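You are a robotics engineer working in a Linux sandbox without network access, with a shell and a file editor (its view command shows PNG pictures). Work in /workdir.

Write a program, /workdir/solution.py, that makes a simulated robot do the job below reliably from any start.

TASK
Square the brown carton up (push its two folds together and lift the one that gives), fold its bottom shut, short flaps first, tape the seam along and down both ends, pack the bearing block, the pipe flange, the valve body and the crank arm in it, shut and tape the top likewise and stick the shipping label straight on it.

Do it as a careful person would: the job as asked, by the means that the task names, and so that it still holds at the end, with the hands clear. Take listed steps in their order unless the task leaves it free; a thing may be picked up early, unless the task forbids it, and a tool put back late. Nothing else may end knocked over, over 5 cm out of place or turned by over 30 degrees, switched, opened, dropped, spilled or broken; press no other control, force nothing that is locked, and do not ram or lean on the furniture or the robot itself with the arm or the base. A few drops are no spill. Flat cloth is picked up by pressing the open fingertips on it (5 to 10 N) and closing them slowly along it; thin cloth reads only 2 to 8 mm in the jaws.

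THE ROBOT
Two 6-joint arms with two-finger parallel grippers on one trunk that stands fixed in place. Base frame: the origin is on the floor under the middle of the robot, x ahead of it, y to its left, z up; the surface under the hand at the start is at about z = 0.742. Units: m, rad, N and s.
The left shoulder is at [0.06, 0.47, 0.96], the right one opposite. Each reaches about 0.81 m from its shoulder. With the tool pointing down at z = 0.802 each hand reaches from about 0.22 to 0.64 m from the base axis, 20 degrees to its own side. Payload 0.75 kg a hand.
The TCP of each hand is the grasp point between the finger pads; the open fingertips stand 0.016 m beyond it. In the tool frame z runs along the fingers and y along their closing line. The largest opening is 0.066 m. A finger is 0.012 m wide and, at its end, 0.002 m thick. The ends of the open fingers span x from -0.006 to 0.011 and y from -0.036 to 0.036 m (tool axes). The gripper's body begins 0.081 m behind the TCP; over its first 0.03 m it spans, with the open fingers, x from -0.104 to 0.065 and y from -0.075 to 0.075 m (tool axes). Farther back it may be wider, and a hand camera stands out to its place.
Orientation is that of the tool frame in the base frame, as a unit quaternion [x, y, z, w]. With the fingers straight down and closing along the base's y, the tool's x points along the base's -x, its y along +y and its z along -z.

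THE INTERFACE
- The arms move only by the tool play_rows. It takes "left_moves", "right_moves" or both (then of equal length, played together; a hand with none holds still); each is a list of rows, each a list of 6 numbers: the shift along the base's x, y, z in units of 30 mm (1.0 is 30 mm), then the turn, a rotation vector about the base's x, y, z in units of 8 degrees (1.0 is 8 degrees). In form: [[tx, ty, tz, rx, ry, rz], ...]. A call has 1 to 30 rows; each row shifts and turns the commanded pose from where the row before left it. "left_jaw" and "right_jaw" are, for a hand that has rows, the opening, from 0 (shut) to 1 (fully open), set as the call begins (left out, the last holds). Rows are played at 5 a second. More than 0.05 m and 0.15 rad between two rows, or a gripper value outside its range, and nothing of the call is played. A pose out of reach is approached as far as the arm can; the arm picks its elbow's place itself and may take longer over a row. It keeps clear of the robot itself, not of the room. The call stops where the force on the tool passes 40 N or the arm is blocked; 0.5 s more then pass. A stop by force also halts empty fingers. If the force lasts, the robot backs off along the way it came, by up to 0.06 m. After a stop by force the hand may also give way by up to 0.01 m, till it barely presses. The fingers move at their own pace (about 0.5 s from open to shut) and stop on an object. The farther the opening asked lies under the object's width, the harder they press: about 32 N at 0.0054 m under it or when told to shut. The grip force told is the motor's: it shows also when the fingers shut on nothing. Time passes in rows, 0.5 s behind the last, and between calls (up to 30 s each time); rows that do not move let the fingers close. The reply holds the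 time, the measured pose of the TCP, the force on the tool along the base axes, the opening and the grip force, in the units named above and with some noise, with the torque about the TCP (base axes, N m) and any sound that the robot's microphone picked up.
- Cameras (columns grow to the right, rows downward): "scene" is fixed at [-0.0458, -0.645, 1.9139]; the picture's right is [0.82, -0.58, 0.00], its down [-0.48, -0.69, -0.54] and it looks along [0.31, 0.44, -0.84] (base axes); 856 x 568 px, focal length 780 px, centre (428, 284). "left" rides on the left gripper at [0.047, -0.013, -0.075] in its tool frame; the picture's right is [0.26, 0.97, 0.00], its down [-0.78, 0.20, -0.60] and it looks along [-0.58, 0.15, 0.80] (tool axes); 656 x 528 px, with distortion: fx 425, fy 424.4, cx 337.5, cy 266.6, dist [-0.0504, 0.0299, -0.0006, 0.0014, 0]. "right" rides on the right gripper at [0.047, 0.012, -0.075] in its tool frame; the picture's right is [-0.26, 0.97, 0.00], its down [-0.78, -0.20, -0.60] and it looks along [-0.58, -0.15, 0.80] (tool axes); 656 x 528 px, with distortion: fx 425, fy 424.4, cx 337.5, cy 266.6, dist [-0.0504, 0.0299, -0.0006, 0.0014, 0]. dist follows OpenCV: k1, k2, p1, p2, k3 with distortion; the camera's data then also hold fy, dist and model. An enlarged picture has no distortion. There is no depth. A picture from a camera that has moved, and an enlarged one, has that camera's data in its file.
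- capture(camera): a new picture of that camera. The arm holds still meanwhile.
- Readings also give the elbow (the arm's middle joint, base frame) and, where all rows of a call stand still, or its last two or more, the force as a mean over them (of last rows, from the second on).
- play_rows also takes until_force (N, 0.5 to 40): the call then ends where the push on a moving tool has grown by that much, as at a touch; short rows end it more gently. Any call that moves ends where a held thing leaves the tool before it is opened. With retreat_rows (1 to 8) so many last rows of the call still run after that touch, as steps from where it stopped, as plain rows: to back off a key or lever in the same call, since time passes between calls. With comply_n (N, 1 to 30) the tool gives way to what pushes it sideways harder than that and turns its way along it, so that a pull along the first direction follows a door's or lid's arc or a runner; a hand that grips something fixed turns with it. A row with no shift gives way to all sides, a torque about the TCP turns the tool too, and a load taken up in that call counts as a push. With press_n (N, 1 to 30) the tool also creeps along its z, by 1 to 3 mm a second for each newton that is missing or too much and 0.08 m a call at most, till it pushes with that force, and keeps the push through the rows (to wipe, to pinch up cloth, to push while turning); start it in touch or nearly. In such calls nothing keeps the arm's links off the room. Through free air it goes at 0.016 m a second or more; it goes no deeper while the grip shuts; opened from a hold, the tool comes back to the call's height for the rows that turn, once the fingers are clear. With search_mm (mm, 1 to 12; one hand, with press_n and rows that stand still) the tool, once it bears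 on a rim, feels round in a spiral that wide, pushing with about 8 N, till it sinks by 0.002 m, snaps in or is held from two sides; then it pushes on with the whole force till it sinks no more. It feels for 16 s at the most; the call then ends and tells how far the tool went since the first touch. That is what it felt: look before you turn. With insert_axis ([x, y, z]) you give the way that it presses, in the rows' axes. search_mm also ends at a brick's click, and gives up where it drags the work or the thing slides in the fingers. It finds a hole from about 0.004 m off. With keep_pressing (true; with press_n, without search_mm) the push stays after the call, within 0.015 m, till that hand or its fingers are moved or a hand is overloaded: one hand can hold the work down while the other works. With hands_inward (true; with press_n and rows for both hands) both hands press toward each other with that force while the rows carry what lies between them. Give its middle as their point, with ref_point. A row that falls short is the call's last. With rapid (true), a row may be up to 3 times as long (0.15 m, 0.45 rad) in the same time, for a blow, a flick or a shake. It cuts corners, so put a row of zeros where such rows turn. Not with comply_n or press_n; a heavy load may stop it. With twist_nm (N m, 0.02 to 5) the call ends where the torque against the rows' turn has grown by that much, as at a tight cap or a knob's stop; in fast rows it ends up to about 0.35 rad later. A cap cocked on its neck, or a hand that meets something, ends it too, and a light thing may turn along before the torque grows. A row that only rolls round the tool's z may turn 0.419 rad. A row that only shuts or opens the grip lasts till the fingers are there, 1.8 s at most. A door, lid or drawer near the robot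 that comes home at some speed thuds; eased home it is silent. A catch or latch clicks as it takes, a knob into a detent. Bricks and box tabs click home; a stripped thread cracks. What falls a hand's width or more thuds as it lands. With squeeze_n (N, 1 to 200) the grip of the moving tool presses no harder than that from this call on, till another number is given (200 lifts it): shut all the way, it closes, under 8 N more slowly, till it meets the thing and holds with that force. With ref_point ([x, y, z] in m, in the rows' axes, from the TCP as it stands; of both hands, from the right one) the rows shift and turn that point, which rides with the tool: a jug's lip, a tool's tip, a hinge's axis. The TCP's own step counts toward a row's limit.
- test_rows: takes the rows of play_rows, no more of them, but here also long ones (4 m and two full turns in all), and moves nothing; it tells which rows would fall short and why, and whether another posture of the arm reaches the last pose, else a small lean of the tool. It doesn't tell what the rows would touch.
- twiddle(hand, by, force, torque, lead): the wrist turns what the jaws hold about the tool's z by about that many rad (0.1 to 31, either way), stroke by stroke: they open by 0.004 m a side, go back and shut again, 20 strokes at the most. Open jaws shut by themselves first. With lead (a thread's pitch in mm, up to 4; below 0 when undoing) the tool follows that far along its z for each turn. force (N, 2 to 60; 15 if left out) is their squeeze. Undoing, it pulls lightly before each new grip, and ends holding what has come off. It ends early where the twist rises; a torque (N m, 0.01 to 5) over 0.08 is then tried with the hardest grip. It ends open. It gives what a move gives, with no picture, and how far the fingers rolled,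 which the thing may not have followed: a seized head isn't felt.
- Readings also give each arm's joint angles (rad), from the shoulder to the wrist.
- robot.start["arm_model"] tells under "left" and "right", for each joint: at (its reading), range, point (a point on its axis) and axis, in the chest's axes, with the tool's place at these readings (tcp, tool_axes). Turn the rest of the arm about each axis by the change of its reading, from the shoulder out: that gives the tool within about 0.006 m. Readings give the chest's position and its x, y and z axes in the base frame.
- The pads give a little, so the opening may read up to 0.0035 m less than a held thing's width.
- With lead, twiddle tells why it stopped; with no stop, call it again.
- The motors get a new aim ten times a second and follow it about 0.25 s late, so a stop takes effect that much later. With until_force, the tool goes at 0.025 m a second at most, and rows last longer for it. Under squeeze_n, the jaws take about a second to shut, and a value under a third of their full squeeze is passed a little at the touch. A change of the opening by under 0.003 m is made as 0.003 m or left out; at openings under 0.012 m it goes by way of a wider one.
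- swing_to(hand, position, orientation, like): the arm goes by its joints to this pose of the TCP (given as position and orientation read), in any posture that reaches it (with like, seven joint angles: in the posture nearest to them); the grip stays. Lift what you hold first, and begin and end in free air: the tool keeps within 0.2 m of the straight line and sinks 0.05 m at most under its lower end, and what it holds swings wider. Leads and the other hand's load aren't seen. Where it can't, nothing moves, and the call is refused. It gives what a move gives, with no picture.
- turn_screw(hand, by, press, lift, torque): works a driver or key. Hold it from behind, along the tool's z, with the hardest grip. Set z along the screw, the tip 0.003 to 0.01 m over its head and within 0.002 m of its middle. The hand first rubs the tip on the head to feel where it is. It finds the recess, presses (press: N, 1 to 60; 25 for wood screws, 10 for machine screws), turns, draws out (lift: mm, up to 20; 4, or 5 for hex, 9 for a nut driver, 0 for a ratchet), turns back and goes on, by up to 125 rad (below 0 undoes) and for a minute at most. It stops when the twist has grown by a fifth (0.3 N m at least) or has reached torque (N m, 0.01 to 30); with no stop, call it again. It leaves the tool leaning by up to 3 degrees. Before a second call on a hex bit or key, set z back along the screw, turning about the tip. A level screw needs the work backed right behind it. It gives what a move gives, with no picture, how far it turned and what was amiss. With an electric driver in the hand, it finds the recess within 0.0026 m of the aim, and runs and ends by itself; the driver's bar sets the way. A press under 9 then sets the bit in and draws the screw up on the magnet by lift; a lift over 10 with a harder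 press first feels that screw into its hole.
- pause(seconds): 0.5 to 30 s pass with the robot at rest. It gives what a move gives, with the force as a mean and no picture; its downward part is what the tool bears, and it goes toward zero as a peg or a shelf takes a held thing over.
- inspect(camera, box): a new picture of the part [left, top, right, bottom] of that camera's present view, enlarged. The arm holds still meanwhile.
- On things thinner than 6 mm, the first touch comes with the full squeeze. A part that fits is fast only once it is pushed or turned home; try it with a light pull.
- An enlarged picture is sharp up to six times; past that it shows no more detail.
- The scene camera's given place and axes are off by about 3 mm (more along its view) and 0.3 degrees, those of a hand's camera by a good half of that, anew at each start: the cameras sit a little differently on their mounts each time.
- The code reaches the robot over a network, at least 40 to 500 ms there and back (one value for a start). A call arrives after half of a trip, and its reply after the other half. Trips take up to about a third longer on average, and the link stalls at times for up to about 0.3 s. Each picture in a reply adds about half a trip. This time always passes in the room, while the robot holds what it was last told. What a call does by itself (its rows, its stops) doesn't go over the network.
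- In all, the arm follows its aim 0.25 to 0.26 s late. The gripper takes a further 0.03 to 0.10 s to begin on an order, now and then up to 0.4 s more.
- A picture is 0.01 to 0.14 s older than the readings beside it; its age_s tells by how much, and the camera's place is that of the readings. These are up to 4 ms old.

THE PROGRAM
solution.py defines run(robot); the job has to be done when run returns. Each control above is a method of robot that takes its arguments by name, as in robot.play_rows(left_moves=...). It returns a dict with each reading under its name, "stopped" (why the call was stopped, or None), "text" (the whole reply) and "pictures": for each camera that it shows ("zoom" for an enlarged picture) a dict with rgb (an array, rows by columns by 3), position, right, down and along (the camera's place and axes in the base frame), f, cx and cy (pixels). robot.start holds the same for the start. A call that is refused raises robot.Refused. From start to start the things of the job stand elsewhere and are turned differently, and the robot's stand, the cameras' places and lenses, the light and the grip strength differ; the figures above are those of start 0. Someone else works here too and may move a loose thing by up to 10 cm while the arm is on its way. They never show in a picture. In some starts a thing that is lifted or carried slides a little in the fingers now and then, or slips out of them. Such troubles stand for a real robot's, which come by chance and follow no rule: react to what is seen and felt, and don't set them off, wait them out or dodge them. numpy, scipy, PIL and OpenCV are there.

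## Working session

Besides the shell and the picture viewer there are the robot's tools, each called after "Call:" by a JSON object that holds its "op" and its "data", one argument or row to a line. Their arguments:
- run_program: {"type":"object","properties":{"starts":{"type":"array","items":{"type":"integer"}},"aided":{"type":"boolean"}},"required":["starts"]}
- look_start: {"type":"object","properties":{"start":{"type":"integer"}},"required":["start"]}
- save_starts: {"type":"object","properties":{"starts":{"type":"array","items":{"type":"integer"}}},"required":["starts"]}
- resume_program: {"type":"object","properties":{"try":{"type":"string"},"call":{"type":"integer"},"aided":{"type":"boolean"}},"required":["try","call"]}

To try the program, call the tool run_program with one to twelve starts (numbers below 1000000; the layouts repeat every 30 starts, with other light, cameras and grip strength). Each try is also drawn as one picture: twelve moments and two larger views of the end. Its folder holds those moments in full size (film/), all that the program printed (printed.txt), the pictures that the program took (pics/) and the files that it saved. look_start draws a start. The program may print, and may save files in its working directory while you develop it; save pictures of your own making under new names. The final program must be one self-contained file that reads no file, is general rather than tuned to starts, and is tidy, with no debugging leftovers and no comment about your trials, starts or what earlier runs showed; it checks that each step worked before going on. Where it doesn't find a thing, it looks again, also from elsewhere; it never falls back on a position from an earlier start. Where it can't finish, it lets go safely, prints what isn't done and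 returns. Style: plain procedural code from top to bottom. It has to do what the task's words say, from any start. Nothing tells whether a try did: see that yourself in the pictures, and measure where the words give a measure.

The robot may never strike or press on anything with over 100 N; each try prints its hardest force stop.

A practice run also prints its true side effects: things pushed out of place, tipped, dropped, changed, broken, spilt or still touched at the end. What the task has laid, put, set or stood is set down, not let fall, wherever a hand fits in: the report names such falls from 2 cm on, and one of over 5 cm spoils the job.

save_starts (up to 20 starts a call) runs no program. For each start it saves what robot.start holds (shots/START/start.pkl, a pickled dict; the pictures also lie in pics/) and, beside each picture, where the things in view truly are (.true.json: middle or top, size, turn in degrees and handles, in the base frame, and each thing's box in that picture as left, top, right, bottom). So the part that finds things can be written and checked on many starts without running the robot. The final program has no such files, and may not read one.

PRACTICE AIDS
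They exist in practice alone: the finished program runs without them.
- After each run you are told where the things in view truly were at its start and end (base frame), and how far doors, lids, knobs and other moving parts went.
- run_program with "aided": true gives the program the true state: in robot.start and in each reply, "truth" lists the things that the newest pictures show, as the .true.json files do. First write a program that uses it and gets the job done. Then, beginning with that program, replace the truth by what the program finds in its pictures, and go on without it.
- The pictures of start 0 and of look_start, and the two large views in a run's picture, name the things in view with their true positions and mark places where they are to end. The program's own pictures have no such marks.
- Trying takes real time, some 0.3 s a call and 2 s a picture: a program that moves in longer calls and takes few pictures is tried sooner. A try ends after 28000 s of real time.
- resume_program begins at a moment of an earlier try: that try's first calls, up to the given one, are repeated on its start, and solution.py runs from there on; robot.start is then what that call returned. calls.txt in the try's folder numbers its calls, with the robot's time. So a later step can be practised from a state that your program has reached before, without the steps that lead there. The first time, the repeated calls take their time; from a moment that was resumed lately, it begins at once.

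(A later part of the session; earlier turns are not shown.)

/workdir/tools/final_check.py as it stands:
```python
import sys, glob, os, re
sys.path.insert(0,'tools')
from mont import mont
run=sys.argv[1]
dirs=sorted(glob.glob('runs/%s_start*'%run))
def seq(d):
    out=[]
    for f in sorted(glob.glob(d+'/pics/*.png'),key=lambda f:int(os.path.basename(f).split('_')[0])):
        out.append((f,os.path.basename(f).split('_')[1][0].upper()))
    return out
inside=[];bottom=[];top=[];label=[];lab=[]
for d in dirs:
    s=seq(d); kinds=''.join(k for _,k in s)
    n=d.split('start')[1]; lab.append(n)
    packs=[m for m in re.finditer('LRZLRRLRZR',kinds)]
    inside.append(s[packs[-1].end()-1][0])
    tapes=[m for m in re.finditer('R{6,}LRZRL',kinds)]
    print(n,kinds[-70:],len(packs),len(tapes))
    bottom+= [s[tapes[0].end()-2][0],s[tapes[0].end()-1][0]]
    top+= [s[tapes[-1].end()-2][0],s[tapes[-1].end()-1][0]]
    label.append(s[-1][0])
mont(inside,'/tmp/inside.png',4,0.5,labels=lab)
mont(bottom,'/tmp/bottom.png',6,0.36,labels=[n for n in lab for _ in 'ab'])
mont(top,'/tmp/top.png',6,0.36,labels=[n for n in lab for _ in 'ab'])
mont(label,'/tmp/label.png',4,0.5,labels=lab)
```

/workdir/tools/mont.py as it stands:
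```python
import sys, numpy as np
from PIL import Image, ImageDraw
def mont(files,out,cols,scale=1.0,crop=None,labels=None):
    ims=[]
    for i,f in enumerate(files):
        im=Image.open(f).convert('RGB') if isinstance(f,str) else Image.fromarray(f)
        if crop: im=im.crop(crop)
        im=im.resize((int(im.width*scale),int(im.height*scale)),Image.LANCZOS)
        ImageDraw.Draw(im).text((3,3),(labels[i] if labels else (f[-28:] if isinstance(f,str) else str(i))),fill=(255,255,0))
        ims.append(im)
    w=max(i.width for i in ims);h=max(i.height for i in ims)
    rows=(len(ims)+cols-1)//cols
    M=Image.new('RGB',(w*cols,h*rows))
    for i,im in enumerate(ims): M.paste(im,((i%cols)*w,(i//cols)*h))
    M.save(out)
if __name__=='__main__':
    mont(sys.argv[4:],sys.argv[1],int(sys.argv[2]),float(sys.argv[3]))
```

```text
truly, at the start (base frame, m): brown carton middle [0.451, -0.015, 0.744], turned -98.0 degrees; bearing block middle [0.311, 0.298, 0.754], turned -55.0 degrees; brown carton inside top [0.407, -0.009, 0.82], turned -98.0 degrees; pipe flange middle [0.369, -0.335, 0.756], turned -72.0 degrees; valve body middle [0.467, 0.424, 0.757], turned -148.0 degrees; crank arm middle [0.383, -0.446, 0.752], turned -105.0 degrees; shipping label middle [0.486, 0.296, 0.815], turned -102.0 degrees; brown carton back bottom flap middle [0.342, -0.151, 0.753], turned to 0.0 degrees (shut 90.0, open 0.0); brown carton back wall middle [0.43, -0.164, 0.753], turned to 178.0 degrees (shut 90.0, open 0.0); brown carton left bottom flap middle [0.372, 0.032, 0.75], turned to 0.0 degrees (shut 90.0, open 0.0); brown carton front bottom flap middle [0.363, -0.003, 0.744], turned to 0.0 degrees (shut 90.0, open 0.0); brown carton left wall middle [0.456, 0.02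, 0.75], turned to 2.0 degrees (shut 90.0, open 0.0); brown carton back top flap middle [0.518, -0.176, 0.753], turned to 0.0 degrees (shut 90.0, open 0.0); label feeder middle [0.512, 0.29, 0.777], turned -102.0 degrees; brown carton front top flap middle [0.539, -0.028, 0.744], turned to 0.0 degrees (shut 90.0, open 0.0); brown carton left top flap middle [0.54, 0.008, 0.75], turned to 0.0 degrees (shut 90.0, open 0.0)
truly, at the end (base frame, m): brown carton middle [0.42, 0.061, 0.794], turned -21.0 degrees; shipping label middle [0.408, 0.02, 0.847], turned -112.0 degrees; label feeder middle [0.512, 0.29, 0.777], turned -102.0 degrees; brown carton back wall middle [0.37, -0.085, 0.794], turned to 92.4 degrees (shut 90.0, open 0.0); brown carton back top flap middle [0.384, -0.049, 0.845], turned to 89.9 degrees (shut 90.0, open 0.0); red tape gun middle [0.591, -0.404, 0.769], turned -11.0 degrees; brown carton left top flap middle [0.327, 0.016, 0.841], turned to 90.0 degrees (shut 90.0, open 0.0); brown carton left wall middle [0.291, 0.029, 0.794], turned to 87.6 degrees (shut 90.0, open 0.0); brown carton front top flap middle [0.406, 0.025, 0.845], turned to 90.3 degrees (shut 90.0, open 0.0); brown carton right top flap middle [0.463, -0.04, 0.841], turned to 90.0 degrees (shut 90.0, open 0.0)
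truly, parts that move: brown carton back bottom flap turns from 90 (shut) to 0 (open) degrees: 0 at the start, 0 to 90.4 on the way, 90 at the end; brown carton back wall turns from 90 (shut) to 0 (open) degrees: 178 at the start, 45 to 178 on the way, 92.4 at the end; brown carton left bottom flap turns from 90 (shut) to 0 (open) degrees: 0 at the start, 0 to 144.1 on the way, 89.7 at the end; brown carton front bottom flap turns from 90 (shut) to 0 (open) degrees: 0 at the start, -1.6 to 90.3 on the way, 90 at the end; brown carton left wall turns from 90 (shut) to 0 (open) degrees: 2 at the start, 2 to 135 on the way, 87.6 at the end; brown carton back top flap turns from 90 (shut) to 0 (open) degrees: 0 at the start, -80.6 to 90.3 on the way, 89.9 at the end; brown carton front top flap turns from 90 (shut) to 0 (open) degrees: 0 at the start, -85.1 to 90.3 on the way, 90.3 at the end; brown carton left top flap turns from 90 (shut) to 0 (open) degrees: 0 at the start, 0 to 145.1 on the way, 90 at the end
The carton is packed, taped and labelled.

start 6012: the program ran to its end; ended at 1590 s after 1064 calls; force stops 0; side effects: none; picture: runs/126_start6012/film.png
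truly, at the start (base frame, m): brown carton middle [0.492, -0.002, 0.744], turned -101.0 degrees; bearing block middle [0.325, 0.292, 0.754], turned -40.0 degrees; brown carton inside top [0.449, 0.007, 0.82], turned -101.0 degrees; pipe flange middle [0.319, -0.335, 0.756], turned -81.0 degrees; valve body middle [0.323, 0.441, 0.757], turned 88.0 degrees; shipping label middle [0.466, 0.357, 0.815], turned -88.0 degrees; brown carton back bottom flap middle [0.375, -0.131, 0.753], turned to 0.0 degrees (shut 90.0, open 0.0); brown carton back wall middle [0.463, -0.149, 0.753], turned to 178.0 degrees (shut 90.0, open 0.0); brown carton front bottom flap middle [0.405, 0.016, 0.744], turned to 0.0 degrees (shut 90.0, open 0.0); brown carton left bottom flap middle [0.416, 0.05, 0.75], turned to 0.0 degrees (shut 90.0, open 0.0); brown carton left wall middle [0.499, 0.033, 0.75], turned to 2.0 degrees (shut 90.0, open 0.0); brown carton back top flap middle [0.55, -0.166, 0.753], turned to 0.0 degrees (shut 90.0, open 0.0); brown carton front top flap middle [0.579, -0.019, 0.744], turned to 0.0 degrees (shut 90.0, open 0.0); brown carton left top flap middle [0.583, 0.016, 0.75], turned to 0.0 degrees (shut 90.0, open 0.0); label feeder middle [0.492, 0.358, 0.777], turned -88.0 degrees; red tape gun middle [0.545, -0.357, 0.769], turned 3.0 degrees
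truly, at the end (base frame, m): brown carton middle [0.388, 0.032, 0.794], turned -28.0 degrees; shipping label middle [0.374, -0.007, 0.847], turned -118.0 degrees; label feeder middle [0.492, 0.358, 0.777], turned -88.0 degrees; brown carton back wall middle [0.321, -0.106, 0.794], turned to 92.4 degrees (shut 90.0, open 0.0); brown carton back top flap middle [0.339, -0.073, 0.845], turned to 89.9 degrees (shut 90.0, open 0.0); red tape gun middle [0.551, -0.357, 0.769], turned -4.0 degrees; brown carton right top flap middle [0.419, -0.073, 0.841], turned to 90.0 degrees (shut 90.0, open 0.0); brown carton right wall middle [0.453, -0.09, 0.794], turned to 87.6 degrees (shut 90.0, open 0.0); brown carton left top flap middle [0.29, -0.001, 0.841], turned to 90.0 degrees (shut 90.0, open 0.0); brown carton left wall middle [0.256, 0.016, 0.794], turned to 87.6 degrees (shut 90.0, open 0.0); brown carton front top flap middle [0.37, -0.002, 0.845], turned to 90.3 degrees (shut 90.0, open 0.0)
truly, parts that move: brown carton back bottom flap turns from 90 (shut) to 0 (open) degrees: 0 at the start, 0 to 90.3 on the way, 90 at the end; brown carton back wall turns from 90 (shut) to 0 (open) degrees: 178 at the start, 45 to 178 on the way, 92.4 at the end; brown carton front bottom flap turns from 90 (shut) to 0 (open) degrees: 0 at the start, 0 to 90.3 on the way, 90 at the end; brown carton left bottom flap turns from 90 (shut) to 0 (open) degrees: 0 at the start, 0 to 142.8 on the way, 89.7 at the end; brown carton left wall turns from 90 (shut) to 0 (open) degrees: 2 at the start, 2 to 135 on the way, 87.6 at the end; brown carton back top flap turns from 90 (shut) to 0 (open) degrees: 0 at the start, -81.8 to 90.4 on the way, 89.9 at the end; brown carton front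 top flap turns from 90 (shut) to 0 (open) degrees: 0 at the start, -80.9 to 90.4 on the way, 90.3 at the end; brown carton left top flap turns from 90 (shut) to 0 (open) degrees: 0 at the start, 0 to 146.2 on the way, 90 at the end
The carton is packed, taped and labelled.

start 6013: the program ran to its end; ended at 1344 s after 925 calls; force stops 0; side effects: bearing block was let fall 2 cm into its place; picture: runs/126_start6013/film.png
truly, at the start (base frame, m): brown carton middle [0.485, -0.017, 0.744], turned -87.0 degrees; bearing block middle [0.376, 0.285, 0.754], turned -28.0 degrees; brown carton inside top [0.441, -0.02, 0.82], turned -87.0 degrees; pipe flange middle [0.339, -0.277, 0.756], turned -151.0 degrees; valve body middle [0.38, 0.376, 0.757], turned 23.0 degrees; crank arm middle [0.335, -0.408, 0.752], turned -86.0 degrees; shipping label middle [0.492, 0.327, 0.815], turned -78.0 degrees; brown carton back bottom flap middle [0.406, -0.172, 0.753], turned to 0.0 degrees (shut 90.0, open 0.0); brown carton front bottom flap middle [0.397, -0.023, 0.744], turned to 0.0 degrees (shut 90.0, open 0.0); brown carton left bottom flap middle [0.398, 0.013, 0.75], turned to 0.0 degrees (shut 90.0, open 0.0); brown carton back wall middle [0.494, -0.167, 0.753], turned to 178.0 degrees (shut 90.0, open 0.0); label feeder middle [0.518, 0.332, 0.777], turned -78.0 degrees; brown carton left wall middle [0.483, 0.018, 0.75], turned to 2.0 degrees (shut 90.0, open 0.0); brown carton back top flap middle [0.583, -0.161, 0.753], turned to 0.0 degrees (shut 90.0, open 0.0); brown carton left top flap middle [0.568, 0.023, 0.75], turned to 0.0 degrees (shut 90.0, open 0.0); brown carton front top flap middle [0.574, -0.012, 0.744], turned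 to 0.0 degrees (shut 90.0, open 0.0)
truly, at the end (base frame, m): brown carton middle [0.424, 0.055, 0.794], turned -22.0 degrees; shipping label middle [0.411, 0.016, 0.847], turned -112.0 degrees; label feeder middle [0.518, 0.332, 0.777], turned -78.0 degrees; brown carton back wall middle [0.367, -0.088, 0.794], turned to 90.9 degrees (shut 90.0, open 0.0); brown carton back top flap middle [0.382, -0.053, 0.845], turned to 89.9 degrees (shut 90.0, open 0.0); red tape gun middle [0.595, -0.376, 0.769], turned -6.0 degrees; brown carton right top flap middle [0.464, -0.045, 0.841], turned to 90.0 degrees (shut 90.0, open 0.0); brown carton left top flap middle [0.328, 0.012, 0.841], turned to 90.0 degrees (shut 90.0, open 0.0); brown carton left wall middle [0.292, 0.026, 0.794], turned to 89.1 degrees (shut 90.0, open 0.0); brown carton front top flap middle [0.409, 0.02, 0.845], turned to 90.3 degrees (shut 90.0, open 0.0)
truly, parts that move: brown carton back bottom flap turns from 90 (shut) to 0 (open) degrees: 0 at the start, -1.1 to 90.4 on the way, 90 at the end; brown carton front bottom flap turns from 90 (shut) to 0 (open) degrees: 0 at the start, -1.9 to 90.3 on the way, 90 at the end; brown carton left bottom flap turns from 90 (shut) to 0 (open) degrees: 0 at the start, 0 to 148.1 on the way, 89.7 at the end; brown carton back wall turns from 90 (shut) to 0 (open) degrees: 178 at the start, 45 to 178 on the way, 90.9 at the end; brown carton left wall turns from 90 (shut) to 0 (open) degrees: 2 at the start, 2 to 135 on the way, 89.1 at the end; brown carton back top flap turns from 90 (shut) to 0 (open) degrees: 0 at the start, -80.5 to 90.3 on the way, 89.9 at the end; brown carton left top flap turns from 90 (shut) to 0 (open) degrees: 0 at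 the start, 0 to 138.6 on the way, 90 at the end; brown carton front top flap turns from 90 (shut) to 0 (open) degrees: 0 at the start, -83.9 to 90.3 on the way, 90.3 at the end
the tape doesn't come off the roll
The carton is packed, taped and labelled.

start 6014: the program ran to its end; ended at 1507 s after 857 calls; force stops 0; side effects: none; picture: runs/126_start6014/film.png
truly, at the start (base frame, m): brown carton middle [0.408, 0.046, 0.744], turned -95.0 degrees; bearing block middle [0.412, 0.44, 0.754], turned 77.0 degrees; brown carton inside top [0.364, 0.049, 0.82], turned -95.0 degrees; pipe flange middle [0.315, -0.28, 0.756], turned -94.0 degrees; valve body middle [0.283, 0.247, 0.757], turned 22.0 degrees; crank arm middle [0.296, -0.396, 0.752], turned 85.0 degrees; shipping label middle [0.45, 0.31, 0.815], turned -90.0 degrees; label feeder middle [0.476, 0.31, 0.777], turned -90.0 degrees; brown carton left bottom flap middle [0.327, 0.088, 0.75], turned to 0.0 degrees (shut 90.0, open 0.0); brown carton left wall middle [0.411, 0.081, 0.75], turned to 2.0 degrees (shut 90.0, open 0.0); brown carton back bottom flap middle [0.307, -0.096, 0.753], turned to 0.0 degrees (shut 90.0, open 0.0); brown carton front bottom flap middle [0.32, 0.053, 0.744], turned to 0.0 degrees (shut 90.0, open 0.0); brown carton left top flap middle [0.496, 0.073, 0.75], turned to 0.0 degrees (shut 90.0, open 0.0); brown carton back wall middle [0.396, -0.104, 0.753], turned to 178.0 degrees (shut 90.0, open 0.0); brown carton front top flap middle [0.497, 0.038, 0.744], turned to 0.0 degrees (shut 90.0, open 0.0); brown carton back top flap middle [0.484, -0.111, 0.753], turned to 0.0 degrees (shut 90.0, open 0.0)
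truly, at the end (base frame, m): brown carton middle [0.387, 0.055, 0.794], turned -26.0 degrees; shipping label middle [0.372, 0.017, 0.847], turned -116.0 degrees; label feeder middle [0.476, 0.31, 0.777], turned -90.0 degrees; red tape gun middle [0.516, -0.331, 0.769], turned -1.0 degrees; brown carton back wall middle [0.325, -0.085, 0.794], turned to 92.4 degrees (shut 90.0, open 0.0); brown carton back top flap middle [0.342, -0.051, 0.845], turned to 89.7 degrees (shut 90.0, open 0.0); brown carton left top flap middle [0.291, 0.019, 0.841], turned to 90.0 degrees (shut 90.0, open 0.0); brown carton right top flap middle [0.422, -0.049, 0.841], turned to 90.0 degrees (shut 90.0, open 0.0); brown carton left wall middle [0.256, 0.035, 0.794], turned to 87.6 degrees (shut 90.0, open 0.0); brown carton front top flap middle [0.37, 0.021, 0.845], turned to 90.3 degrees (shut 90.0, open 0.0); brown carton right wall middle [0.456, -0.064, 0.794], turned to 87.6 degrees (shut 90.0, open 0.0)
truly, parts that move: brown carton left bottom flap turns from 90 (shut) to 0 (open) degrees: 0 at the start, 0 to 142.2 on the way, 89.7 at the end; brown carton left wall turns from 90 (shut) to 0 (open) degrees: 2 at the start, 2 to 135 on the way, 87.6 at the end; brown carton back bottom flap turns from 90 (shut) to 0 (open) degrees: 0 at the start, 0 to 90.3 on the way, 90 at the end; brown carton front bottom flap turns from 90 (shut) to 0 (open) degrees: 0 at the start, 0 to 90.3 on the way, 90 at the end; brown carton left top flap turns from 90 (shut) to 0 (open) degrees: 0 at the start, 0 to 145.9 on the way, 90 at the end; brown carton back wall turns from 90 (shut) to 0 (open) degrees: 178 at the start, 45 to 178 on the way, 92.4 at the end; brown carton front top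 flap turns from 90 (shut) to 0 (open) degrees: 0 at the start, -83.4 to 90.3 on the way, 90.3 at the end; brown carton back top flap turns from 90 (shut) to 0 (open) degrees: 0 at the start, -82.4 to 90.3 on the way, 89.7 at the end
The carton is packed, taped and labelled.

start 6015: the program ran to its end; ended at 1533 s after 860 calls; force stops 0; side effects: none; picture: runs/126_start6015/film.png
truly, at the start (base frame, m): brown carton middle [0.404, -0.089, 0.744], turned -55.0 degrees; bearing block middle [0.323, 0.258, 0.754], turned 107.0 degrees; brown carton inside top [0.367, -0.114, 0.82], turned -55.0 degrees; pipe flange middle [0.304, -0.331, 0.756], turned 169.0 degrees; valve body middle [0.486, 0.381, 0.757], turned 149.0 degrees; crank arm middle [0.332, -0.436, 0.752], turned 93.0 degrees; shipping label middle [0.405, 0.26, 0.815], turned -92.0 degrees; brown carton back bottom flap middle [0.418, -0.262, 0.753], turned to 0.0 degrees (shut 90.0, open 0.0); brown carton back wall middle [0.49, -0.211, 0.753], turned to 178.0 degrees (shut 90.0, open 0.0); red tape gun middle [0.532, -0.377, 0.769], turned 13.0 degrees; brown carton back top flap middle [0.563, -0.16, 0.753], turned to 0.0 degrees (shut 90.0, open 0.0); brown carton front bottom flap middle [0.331, -0.14, 0.744], turned to 0.0 degrees (shut 90.0, open 0.0); brown carton left wall middle [0.383, -0.06, 0.75], turned to 2.0 degrees (shut 90.0, open 0.0); brown carton left bottom flap middle [0.314, -0.109, 0.75], turned to 0.0 degrees (shut 90.0, open 0.0); brown carton left top flap middle [0.453, -0.011, 0.75], turned to 0.0 degrees (shut 90.0, open 0.0); label feeder middle [0.431, 0.259, 0.777], turned -92.0 degrees
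truly, at the end (base frame, m): brown carton middle [0.365, 0.06, 0.794], turned -19.0 degrees; shipping label middle [0.356, 0.021, 0.847], turned -109.0 degrees; label feeder middle [0.431, 0.259, 0.777], turned -92.0 degrees; red tape gun middle [0.529, -0.36, 0.769], turned 30.0 degrees; brown carton back wall middle [0.318, -0.086, 0.794], turned to 90.8 degrees (shut 90.0, open 0.0); brown carton back top flap middle [0.331, -0.05, 0.845], turned to 89.9 degrees (shut 90.0, open 0.0); brown carton front top flap middle [0.353, 0.024, 0.845], turned to 90.3 degrees (shut 90.0, open 0.0); brown carton right top flap middle [0.412, -0.037, 0.841], turned to 90.0 degrees (shut 90.0, open 0.0); brown carton left top flap middle [0.272, 0.011, 0.841], turned to 90.0 degrees (shut 90.0, open 0.0); brown carton left wall middle [0.236, 0.023, 0.794], turned to 89.2 degrees (shut 90.0, open 0.0); brown carton right wall middle [0.448, -0.049, 0.794], turned to 89.2 degrees (shut 90.0, open 0.0)
truly, parts that move: brown carton back bottom flap turns from 90 (shut) to 0 (open) degrees: 0 at the start, 0 to 90.3 on the way, 90 at the end; brown carton back wall turns from 90 (shut) to 0 (open) degrees: 178 at the start, 45 to 178 on the way, 90.8 at the end; brown carton back top flap turns from 90 (shut) to 0 (open) degrees: 0 at the start, -80.1 to 90.3 on the way, 89.9 at the end; brown carton front bottom flap turns from 90 (shut) to 0 (open) degrees: 0 at the start, 0 to 90.3 on the way, 90 at the end; brown carton left wall turns from 90 (shut) to 0 (open) degrees: 2 at the start, 2 to 135 on the way, 89.2 at the end; brown carton left bottom flap turns from 90 (shut) to 0 (open) degrees: 0 at the start, 0 to 147.7 on the way, 89.7 at the end; brown carton left top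 flap turns from 90 (shut) to 0 (open) degrees: 0 at the start, 0 to 138.6 on the way, 90 at the end; brown carton front top flap turns from 90 (shut) to 0 (open) degrees: 0 at the start, -85 to 90.3 on the way, 90.3 at the end
The carton is packed, taped and labelled.

start 6016: the program ran to its end; ended at 1498 s after 821 calls; force stops 0; side effects: none; picture: runs/126_start6016/film.png
truly, at the start (base frame, m): brown carton middle [0.36, 0.046, 0.744], turned -102.0 degrees; bearing block middle [0.302, 0.283, 0.754], turned -49.0 degrees; brown carton inside top [0.316, 0.056, 0.82], turned -102.0 degrees; pipe flange middle [0.276, -0.316, 0.756], turned -85.0 degrees; valve body middle [0.324, 0.41, 0.757], turned -42.0 degrees; crank arm middle [0.26, -0.444, 0.752], turned 130.0 degrees; shipping label middle [0.424, 0.296, 0.815], turned -86.0 degrees; brown carton back wall middle [0.328, -0.1, 0.753], turned to 178.0 degrees (shut 90.0, open 0.0); brown carton back top flap middle [0.415, -0.119, 0.753], turned to 0.0 degrees (shut 90.0, open 0.0); brown carton back bottom flap middle [0.242, -0.081, 0.753], turned to 0.0 degrees (shut 90.0, open 0.0); brown carton front top flap middle [0.447, 0.028, 0.744], turned to 0.0 degrees (shut 90.0, open 0.0); brown carton left wall middle [0.367, 0.081, 0.75], turned to 2.0 degrees (shut 90.0, open 0.0); label feeder middle [0.45, 0.298, 0.777], turned -86.0 degrees; brown carton front bottom flap middle [0.273, 0.065, 0.744], turned to 0.0 degrees (shut 90.0, open 0.0); brown carton left top flap middle [0.45, 0.063, 0.75], turned to 0.0 degrees (shut 90.0, open 0.0); brown carton left bottom flap middle [0.284, 0.099, 0.75], turned to 0.0 degrees (shut 90.0, open 0.0)
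truly, at the end (base frame, m): brown carton middle [0.392, 0.042, 0.794], turned -26.0 degrees; shipping label middle [0.378, 0.005, 0.847], turned -115.0 degrees; label feeder middle [0.45, 0.298, 0.777], turned -86.0 degrees; red tape gun middle [0.474, -0.353, 0.769], turned 31.0 degrees; brown carton back wall middle [0.327, -0.097, 0.794], turned to 90.8 degrees (shut 90.0, open 0.0); brown carton back top flap middle [0.344, -0.063, 0.845], turned to 89.5 degrees (shut 90.0, open 0.0); brown carton left top flap middle [0.293, 0.005, 0.841], turned to 90.0 degrees (shut 90.0, open 0.0); brown carton right wall middle [0.46, -0.076, 0.794], turned to 89.2 degrees (shut 90.0, open 0.0); brown carton left wall middle [0.259, 0.021, 0.794], turned to 89.2 degrees (shut 90.0, open 0.0); brown carton front top flap middle [0.375, 0.008, 0.845], turned to 90.3 degrees (shut 90.0, open 0.0)
truly, parts that move: brown carton back wall turns from 90 (shut) to 0 (open) degrees: 178 at the start, 45 to 178 on the way, 90.8 at the end; brown carton back top flap turns from 90 (shut) to 0 (open) degrees: 0 at the start, -81.6 to 90.3 on the way, 89.5 at the end; brown carton back bottom flap turns from 90 (shut) to 0 (open) degrees: 0 at the start, -0.6 to 90.3 on the way, 90 at the end; brown carton front top flap turns from 90 (shut) to 0 (open) degrees: 0 at the start, -82.2 to 90.3 on the way, 90.3 at the end; brown carton left wall turns from 90 (shut) to 0 (open) degrees: 2 at the start, 2 to 135 on the way, 89.2 at the end; brown carton front bottom flap turns from 90 (shut) to 0 (open) degrees: 0 at the start, -0.8 to 90.3 on the way, 90 at the end; brown carton left top flap turns from 90 (shut) to 0 (open) degrees: 0 at the start, 0 to 138.7 on the way, 90 at the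 end; brown carton left bottom flap turns from 90 (shut) to 0 (open) degrees: 0 at the start, 0 to 146.7 on the way, 89.7 at the end
The carton is packed, taped and labelled.

start 6017: the program ran to its end; ended at 1589 s after 833 calls; force stops 0; side effects: none; picture: runs/126_start6017/film.png
truly, at the start (base frame, m): brown carton middle [0.419, 0.032, 0.744], turned -103.0 degrees; bearing block middle [0.315, 0.334, 0.754], turned 153.0 degrees; brown carton inside top [0.375, 0.042, 0.82], turned -103.0 degrees; pipe flange middle [0.266, -0.299, 0.756], turned -24.0 degrees; valve body middle [0.261, 0.49, 0.757], turned -125.0 degrees; crank arm middle [0.317, -0.504, 0.752], turned -24.0 degrees; shipping label middle [0.432, 0.313, 0.815], turned -79.0 degrees; label feeder middle [0.458, 0.318, 0.777], turned -79.0 degrees; brown carton back bottom flap middle [0.298, -0.094, 0.753], turned to 0.0 degrees (shut 90.0, open 0.0); brown carton back wall middle [0.385, -0.114, 0.753], turned to 178.0 degrees (shut 90.0, open 0.0); brown carton left bottom flap middle [0.344, 0.085, 0.75], turned to 0.0 degrees (shut 90.0, open 0.0); brown carton left wall middle [0.426, 0.066, 0.75], turned to 2.0 degrees (shut 90.0, open 0.0); brown carton front bottom flap middle [0.332, 0.052, 0.744], turned to 0.0 degrees (shut 90.0, open 0.0); brown carton left top flap middle [0.509, 0.047, 0.75], turned to 0.0 degrees (shut 90.0, open 0.0); brown carton back top flap middle [0.472, -0.134, 0.753], turned to 0.0 degrees (shut 90.0, open 0.0); brown carton front top flap middle [0.505, 0.012, 0.744], turned to 0.0 degrees (shut 90.0, open 0.0)
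truly, at the end (base frame, m): brown carton middle [0.386, 0.039, 0.794], turned -26.0 degrees; shipping label middle [0.367, 0.004, 0.847], turned -116.0 degrees; label feeder middle [0.458, 0.318, 0.777], turned -79.0 degrees; red tape gun middle [0.49, -0.361, 0.769], turned -6.0 degrees; brown carton back wall middle [0.32, -0.099, 0.794], turned to 90.6 degrees (shut 90.0, open 0.0); brown carton back top flap middle [0.337, -0.065, 0.845], turned to 89.6 degrees (shut 90.0, open 0.0); brown carton right top flap middle [0.419, -0.062, 0.841], turned to 90.0 degrees (shut 90.0, open 0.0); brown carton right wall middle [0.453, -0.079, 0.794], turned to 89.4 degrees (shut 90.0, open 0.0); brown carton left top flap middle [0.287, 0.003, 0.841], turned to 90.0 degrees (shut 90.0, open 0.0); brown carton left wall middle [0.252, 0.019, 0.794], turned to 89.4 degrees (shut 90.0, open 0.0); brown carton front top flap middle [0.369, 0.005, 0.845], turned to 90.3 degrees (shut 90.0, open 0.0)
truly, parts that move: brown carton back bottom flap turns from 90 (shut) to 0 (open) degrees: 0 at the start, 0 to 90.3 on the way, 90 at the end; brown carton back wall turns from 90 (shut) to 0 (open) degrees: 178 at the start, 45 to 178 on the way, 90.6 at the end; brown carton left bottom flap turns from 90 (shut) to 0 (open) degrees: 0 at the start, 0 to 146.1 on the way, 89.7 at the end; brown carton left wall turns from 90 (shut) to 0 (open) degrees: 2 at the start, 2 to 135 on the way, 89.4 at the end; brown carton front bottom flap turns from 90 (shut) to 0 (open) degrees: 0 at the start, 0 to 90.3 on the way, 90 at the end; brown carton left top flap turns from 90 (shut) to 0 (open) degrees: 0 at the start, 0 to 138.6 on the way, 90 at the end; brown carton back top flap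 turns from 90 (shut) to 0 (open) degrees: 0 at the start, -81.6 to 90.3 on the way, 89.6 at the end; brown carton front top flap turns from 90 (shut) to 0 (open) degrees: 0 at the start, -84.5 to 90.3 on the way, 90.3 at the end
The carton is packed, taped and labelled.

start 6019: the program ran to its end; ended at 1348 s after 883 calls; force stops 0; side effects: none; picture: runs/126_start6019/film.png
truly, at the start (base frame, m): brown carton middle [0.43, 0.075, 0.744], turned -90.0 degrees; bearing block middle [0.3, 0.312, 0.754], turned -170.0 degrees; brown carton inside top [0.385, 0.075, 0.82], turned -90.0 degrees; pipe flange middle [0.315, -0.28, 0.756], turned -94.0 degrees; valve body middle [0.292, 0.485, 0.757], turned 31.0 degrees; crank arm middle [0.296, -0.436, 0.752], turned 48.0 degrees; shipping label middle [0.45, 0.31, 0.815], turned -90.0 degrees; label feeder middle [0.476, 0.31, 0.777], turned -90.0 degrees; brown carton back bottom flap middle [0.341, -0.075, 0.753], turned to 0.0 degrees (shut 90.0, open 0.0); brown carton back wall middle [0.43, -0.075, 0.753], turned to 178.0 degrees (shut 90.0, open 0.0); brown carton front bottom flap middle [0.341, 0.075, 0.744], turned to 0.0 degrees (shut 90.0, open 0.0); brown carton left bottom flap middle [0.345, 0.11, 0.75], turned to 0.0 degrees (shut 90.0, open 0.0); brown carton left wall middle [0.43, 0.11, 0.75], turned to 2.0 degrees (shut 90.0, open 0.0); brown carton left top flap middle [0.515, 0.11, 0.75], turned to 0.0 degrees (shut 90.0, open 0.0); brown carton back top flap middle [0.519, -0.075, 0.753], turned to 0.0 degrees (shut 90.0, open 0.0); brown carton front top flap middle [0.519, 0.075, 0.744], turned to 0.0 degrees (shut 90.0, open 0.0)
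truly, at the end (base frame, m): brown carton middle [0.375, 0.057, 0.794], turned -22.0 degrees; shipping label middle [0.364, 0.017, 0.847], turned -112.0 degrees; label feeder middle [0.476, 0.31, 0.777], turned -90.0 degrees; red tape gun middle [0.523, -0.341, 0.769], turned -2.0 degrees; brown carton back wall middle [0.323, -0.088, 0.794], turned to 92.4 degrees (shut 90.0, open 0.0); brown carton back top flap middle [0.338, -0.052, 0.845], turned to 89.9 degrees (shut 90.0, open 0.0); brown carton right top flap middle [0.417, -0.044, 0.84], turned to 91.1 degrees (shut 90.0, open 0.0); brown carton left top flap middle [0.281, 0.014, 0.841], turned to 90.0 degrees (shut 90.0, open 0.0); brown carton front top flap middle [0.361, 0.022, 0.845], turned to 90.3 degrees (shut 90.0, open 0.0); brown carton left wall middle [0.245, 0.026, 0.794], turned to 87.6 degrees (shut 90.0, open 0.0); brown carton right wall middle [0.453, -0.057, 0.794], turned to 87.6 degrees (shut 90.0, open 0.0)
truly, parts that move: brown carton back bottom flap turns from 90 (shut) to 0 (open) degrees: 0 at the start, 0 to 90.3 on the way, 90 at the end; brown carton back wall turns from 90 (shut) to 0 (open) degrees: 178 at the start, 45 to 178 on the way, 92.4 at the end; brown carton front bottom flap turns from 90 (shut) to 0 (open) degrees: 0 at the start, 0 to 90.3 on the way, 90 at the end; brown carton left bottom flap turns from 90 (shut) to 0 (open) degrees: 0 at the start, 0 to 145.8 on the way, 89.7 at the end; brown carton left wall turns from 90 (shut) to 0 (open) degrees: 2 at the start, 2 to 135 on the way, 87.6 at the end; brown carton left top flap turns from 90 (shut) to 0 (open) degrees: 0 at the start, 0 to 144.9 on the way, 90 at the end; brown carton back top flap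 turns from 90 (shut) to 0 (open) degrees: 0 at the start, -79.2 to 90.4 on the way, 89.9 at the end; brown carton front top flap turns from 90 (shut) to 0 (open) degrees: 0 at the start, -84.7 to 90.4 on the way, 90.3 at the end
The carton is packed, taped and labelled.

start 6022: the program ran to its end; ended at 1502 s after 817 calls; force stops 0; side effects: none; picture: runs/126_start6022/film.png
truly, at the start (base frame, m): brown carton middle [0.415, 0.032, 0.744], turned -88.0 degrees; bearing block middle [0.253, 0.259, 0.754], turned -123.0 degrees; brown carton inside top [0.37, 0.031, 0.82], turned -88.0 degrees; pipe flange middle [0.241, -0.305, 0.756], turned -159.0 degrees; valve body middle [0.29, 0.429, 0.757], turned 100.0 degrees; crank arm middle [0.232, -0.454, 0.752], turned 74.0 degrees; shipping label middle [0.4, 0.31, 0.815], turned -90.0 degrees; label feeder middle [0.426, 0.31, 0.777], turned -90.0 degrees; brown carton left bottom flap middle [0.329, 0.065, 0.75], turned to 0.0 degrees (shut 90.0, open 0.0); brown carton left wall middle [0.414, 0.067, 0.75], turned to 2.0 degrees (shut 90.0, open 0.0); brown carton back bottom flap middle [0.33, -0.12, 0.753], turned to 0.0 degrees (shut 90.0, open 0.0); brown carton front bottom flap middle [0.326, 0.03, 0.744], turned to 0.0 degrees (shut 90.0, open 0.0); brown carton left top flap middle [0.499, 0.07, 0.75], turned to 0.0 degrees (shut 90.0, open 0.0); brown carton back wall middle [0.419, -0.118, 0.753], turned to 178.0 degrees (shut 90.0, open 0.0); brown carton front top flap middle [0.504, 0.035, 0.744], turned to 0.0 degrees (shut 90.0, open 0.0); brown carton back top flap middle [0.508, -0.115, 0.753], turned to 0.0 degrees (shut 90.0, open 0.0)
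truly, at the end (base frame, m): brown carton middle [0.383, 0.037, 0.794], turned -26.0 degrees; shipping label middle [0.369, -0.002, 0.847], turned -116.0 degrees; label feeder middle [0.426, 0.31, 0.777], turned -90.0 degrees; red tape gun middle [0.478, -0.335, 0.769], turned -2.0 degrees; brown carton back wall middle [0.318, -0.103, 0.794], turned to 91.2 degrees (shut 90.0, open 0.0); brown carton back top flap middle [0.335, -0.068, 0.845], turned to 89.9 degrees (shut 90.0, open 0.0); brown carton right top flap middle [0.416, -0.066, 0.84], turned to 91.0 degrees (shut 90.0, open 0.0); brown carton right wall middle [0.451, -0.082, 0.794], turned to 88.8 degrees (shut 90.0, open 0.0); brown carton left top flap middle [0.284, 0.0, 0.841], turned to 90.0 degrees (shut 90.0, open 0.0); brown carton left wall middle [0.25, 0.016, 0.794], turned to 88.8 degrees (shut 90.0, open 0.0); brown carton front top flap middle [0.366, 0.002, 0.845], turned to 90.3 degrees (shut 90.0, open 0.0)
truly, parts that move: brown carton left bottom flap turns from 90 (shut) to 0 (open) degrees: 0 at the start, 0 to 148.7 on the way, 89.7 at the end; brown carton left wall turns from 90 (shut) to 0 (open) degrees: 2 at the start, 2 to 135 on the way, 88.8 at the end; brown carton back bottom flap turns from 90 (shut) to 0 (open) degrees: 0 at the start, 0 to 90.3 on the way, 90 at the end; brown carton front bottom flap turns from 90 (shut) to 0 (open) degrees: 0 at the start, -3.8 to 90.3 on the way, 90 at the end; brown carton left top flap turns from 90 (shut) to 0 (open) degrees: 0 at the start, 0 to 138.7 on the way, 90 at the end; brown carton back wall turns from 90 (shut) to 0 (open) degrees: 178 at the start, 45 to 178 on the way, 91.2 at the end; brown carton front top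 flap turns from 90 (shut) to 0 (open) degrees: 0 at the start, -80.5 to 90.4 on the way, 90.3 at the end; brown carton back top flap turns from 90 (shut) to 0 (open) degrees: 0 at the start, -82.6 to 90.4 on the way, 89.9 at the end
The carton is packed, taped and labelled.
```

```bash
cd /workdir
python3 tools/final_check.py 126
```

```text
6002 RLRZRLLRZLRZLRZLLLLRZLRRLRZRLLLRZLRRLRZRLRZLRZRZRRRRRRRRRLRZRLLRZRLRZR 2 2
6004 RRLRZRLLRZLRZLRZLLLRZLRRLRZRLLLRZLRRLRZRLRZLRZRZRRRRRRRRRLRZRLLRZRLRZR 2 2
6007 RRLRZRLLRZLRZLRZLLLRZLRRLRZRLLLRZLRRLRZRLRZLRZRZRRRRRRRRRLRZRLLRZRLRZR 2 2
6010 RRLRZRLLRZLRZLRZLLLRZLRRLRZRLLLRZLRRLRZRLRZLRZRZRRRRRRRRRLRZRLLRZRLRZR 2 2
6012 RRLRZRLLLRZLRRLRZRLRZLRZRZRRRRRRRRRRRRRRRLRZRLRZRRRRRRRRRLRZRLLRZRLRZR 2 3
6013 RLRZRLLRZLRZLRZLLLRZLRRLRZRLLLRZLRRLRZRLRZLRZRZRRRRRRRRRRLRZRLLRZRLRZR 2 2
6014 RLRZRLLRZLRZLRZLLLRZLRRLRZRLLLRZLRRLRZRLRZLRZRZRRRRRRRRRRLRZRLLRZRLRZR 2 2
6015 RLRZRLLRZLRZLRZLLLLRZLRRLRZRLLLRZLRRLRZRLRZLRZRZRRRRRRRRRLRZRLLRZRLRZR 2 2
6016 RRLRZRLLRZLRZLRZLLLRZLRRLRZRLLLRZLRRLRZRLRZLRZRZRRRRRRRRRLRZRLLRZRLRZR 2 2
6017 RRLRZRLLRZLRZLRZLLLRZLRRLRZRLLLRZLRRLRZRLRZLRZRZRRRRRRRRRLRZRLLRZRLRZR 2 2
6019 RRLRZRLLRZLRZLRZLLLRZLRRLRZRLLLRZLRRLRZRLRZLRZRZRRRRRRRRRLRZRLLRZRLRZR 2 2
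6022 RRLRZRLLRZLRZLRZLLLRZLRRLRZRLLLRZLRRLRZRLRZLRZRZRRRRRRRRRLRZRLLRZRLRZR 2 2
```

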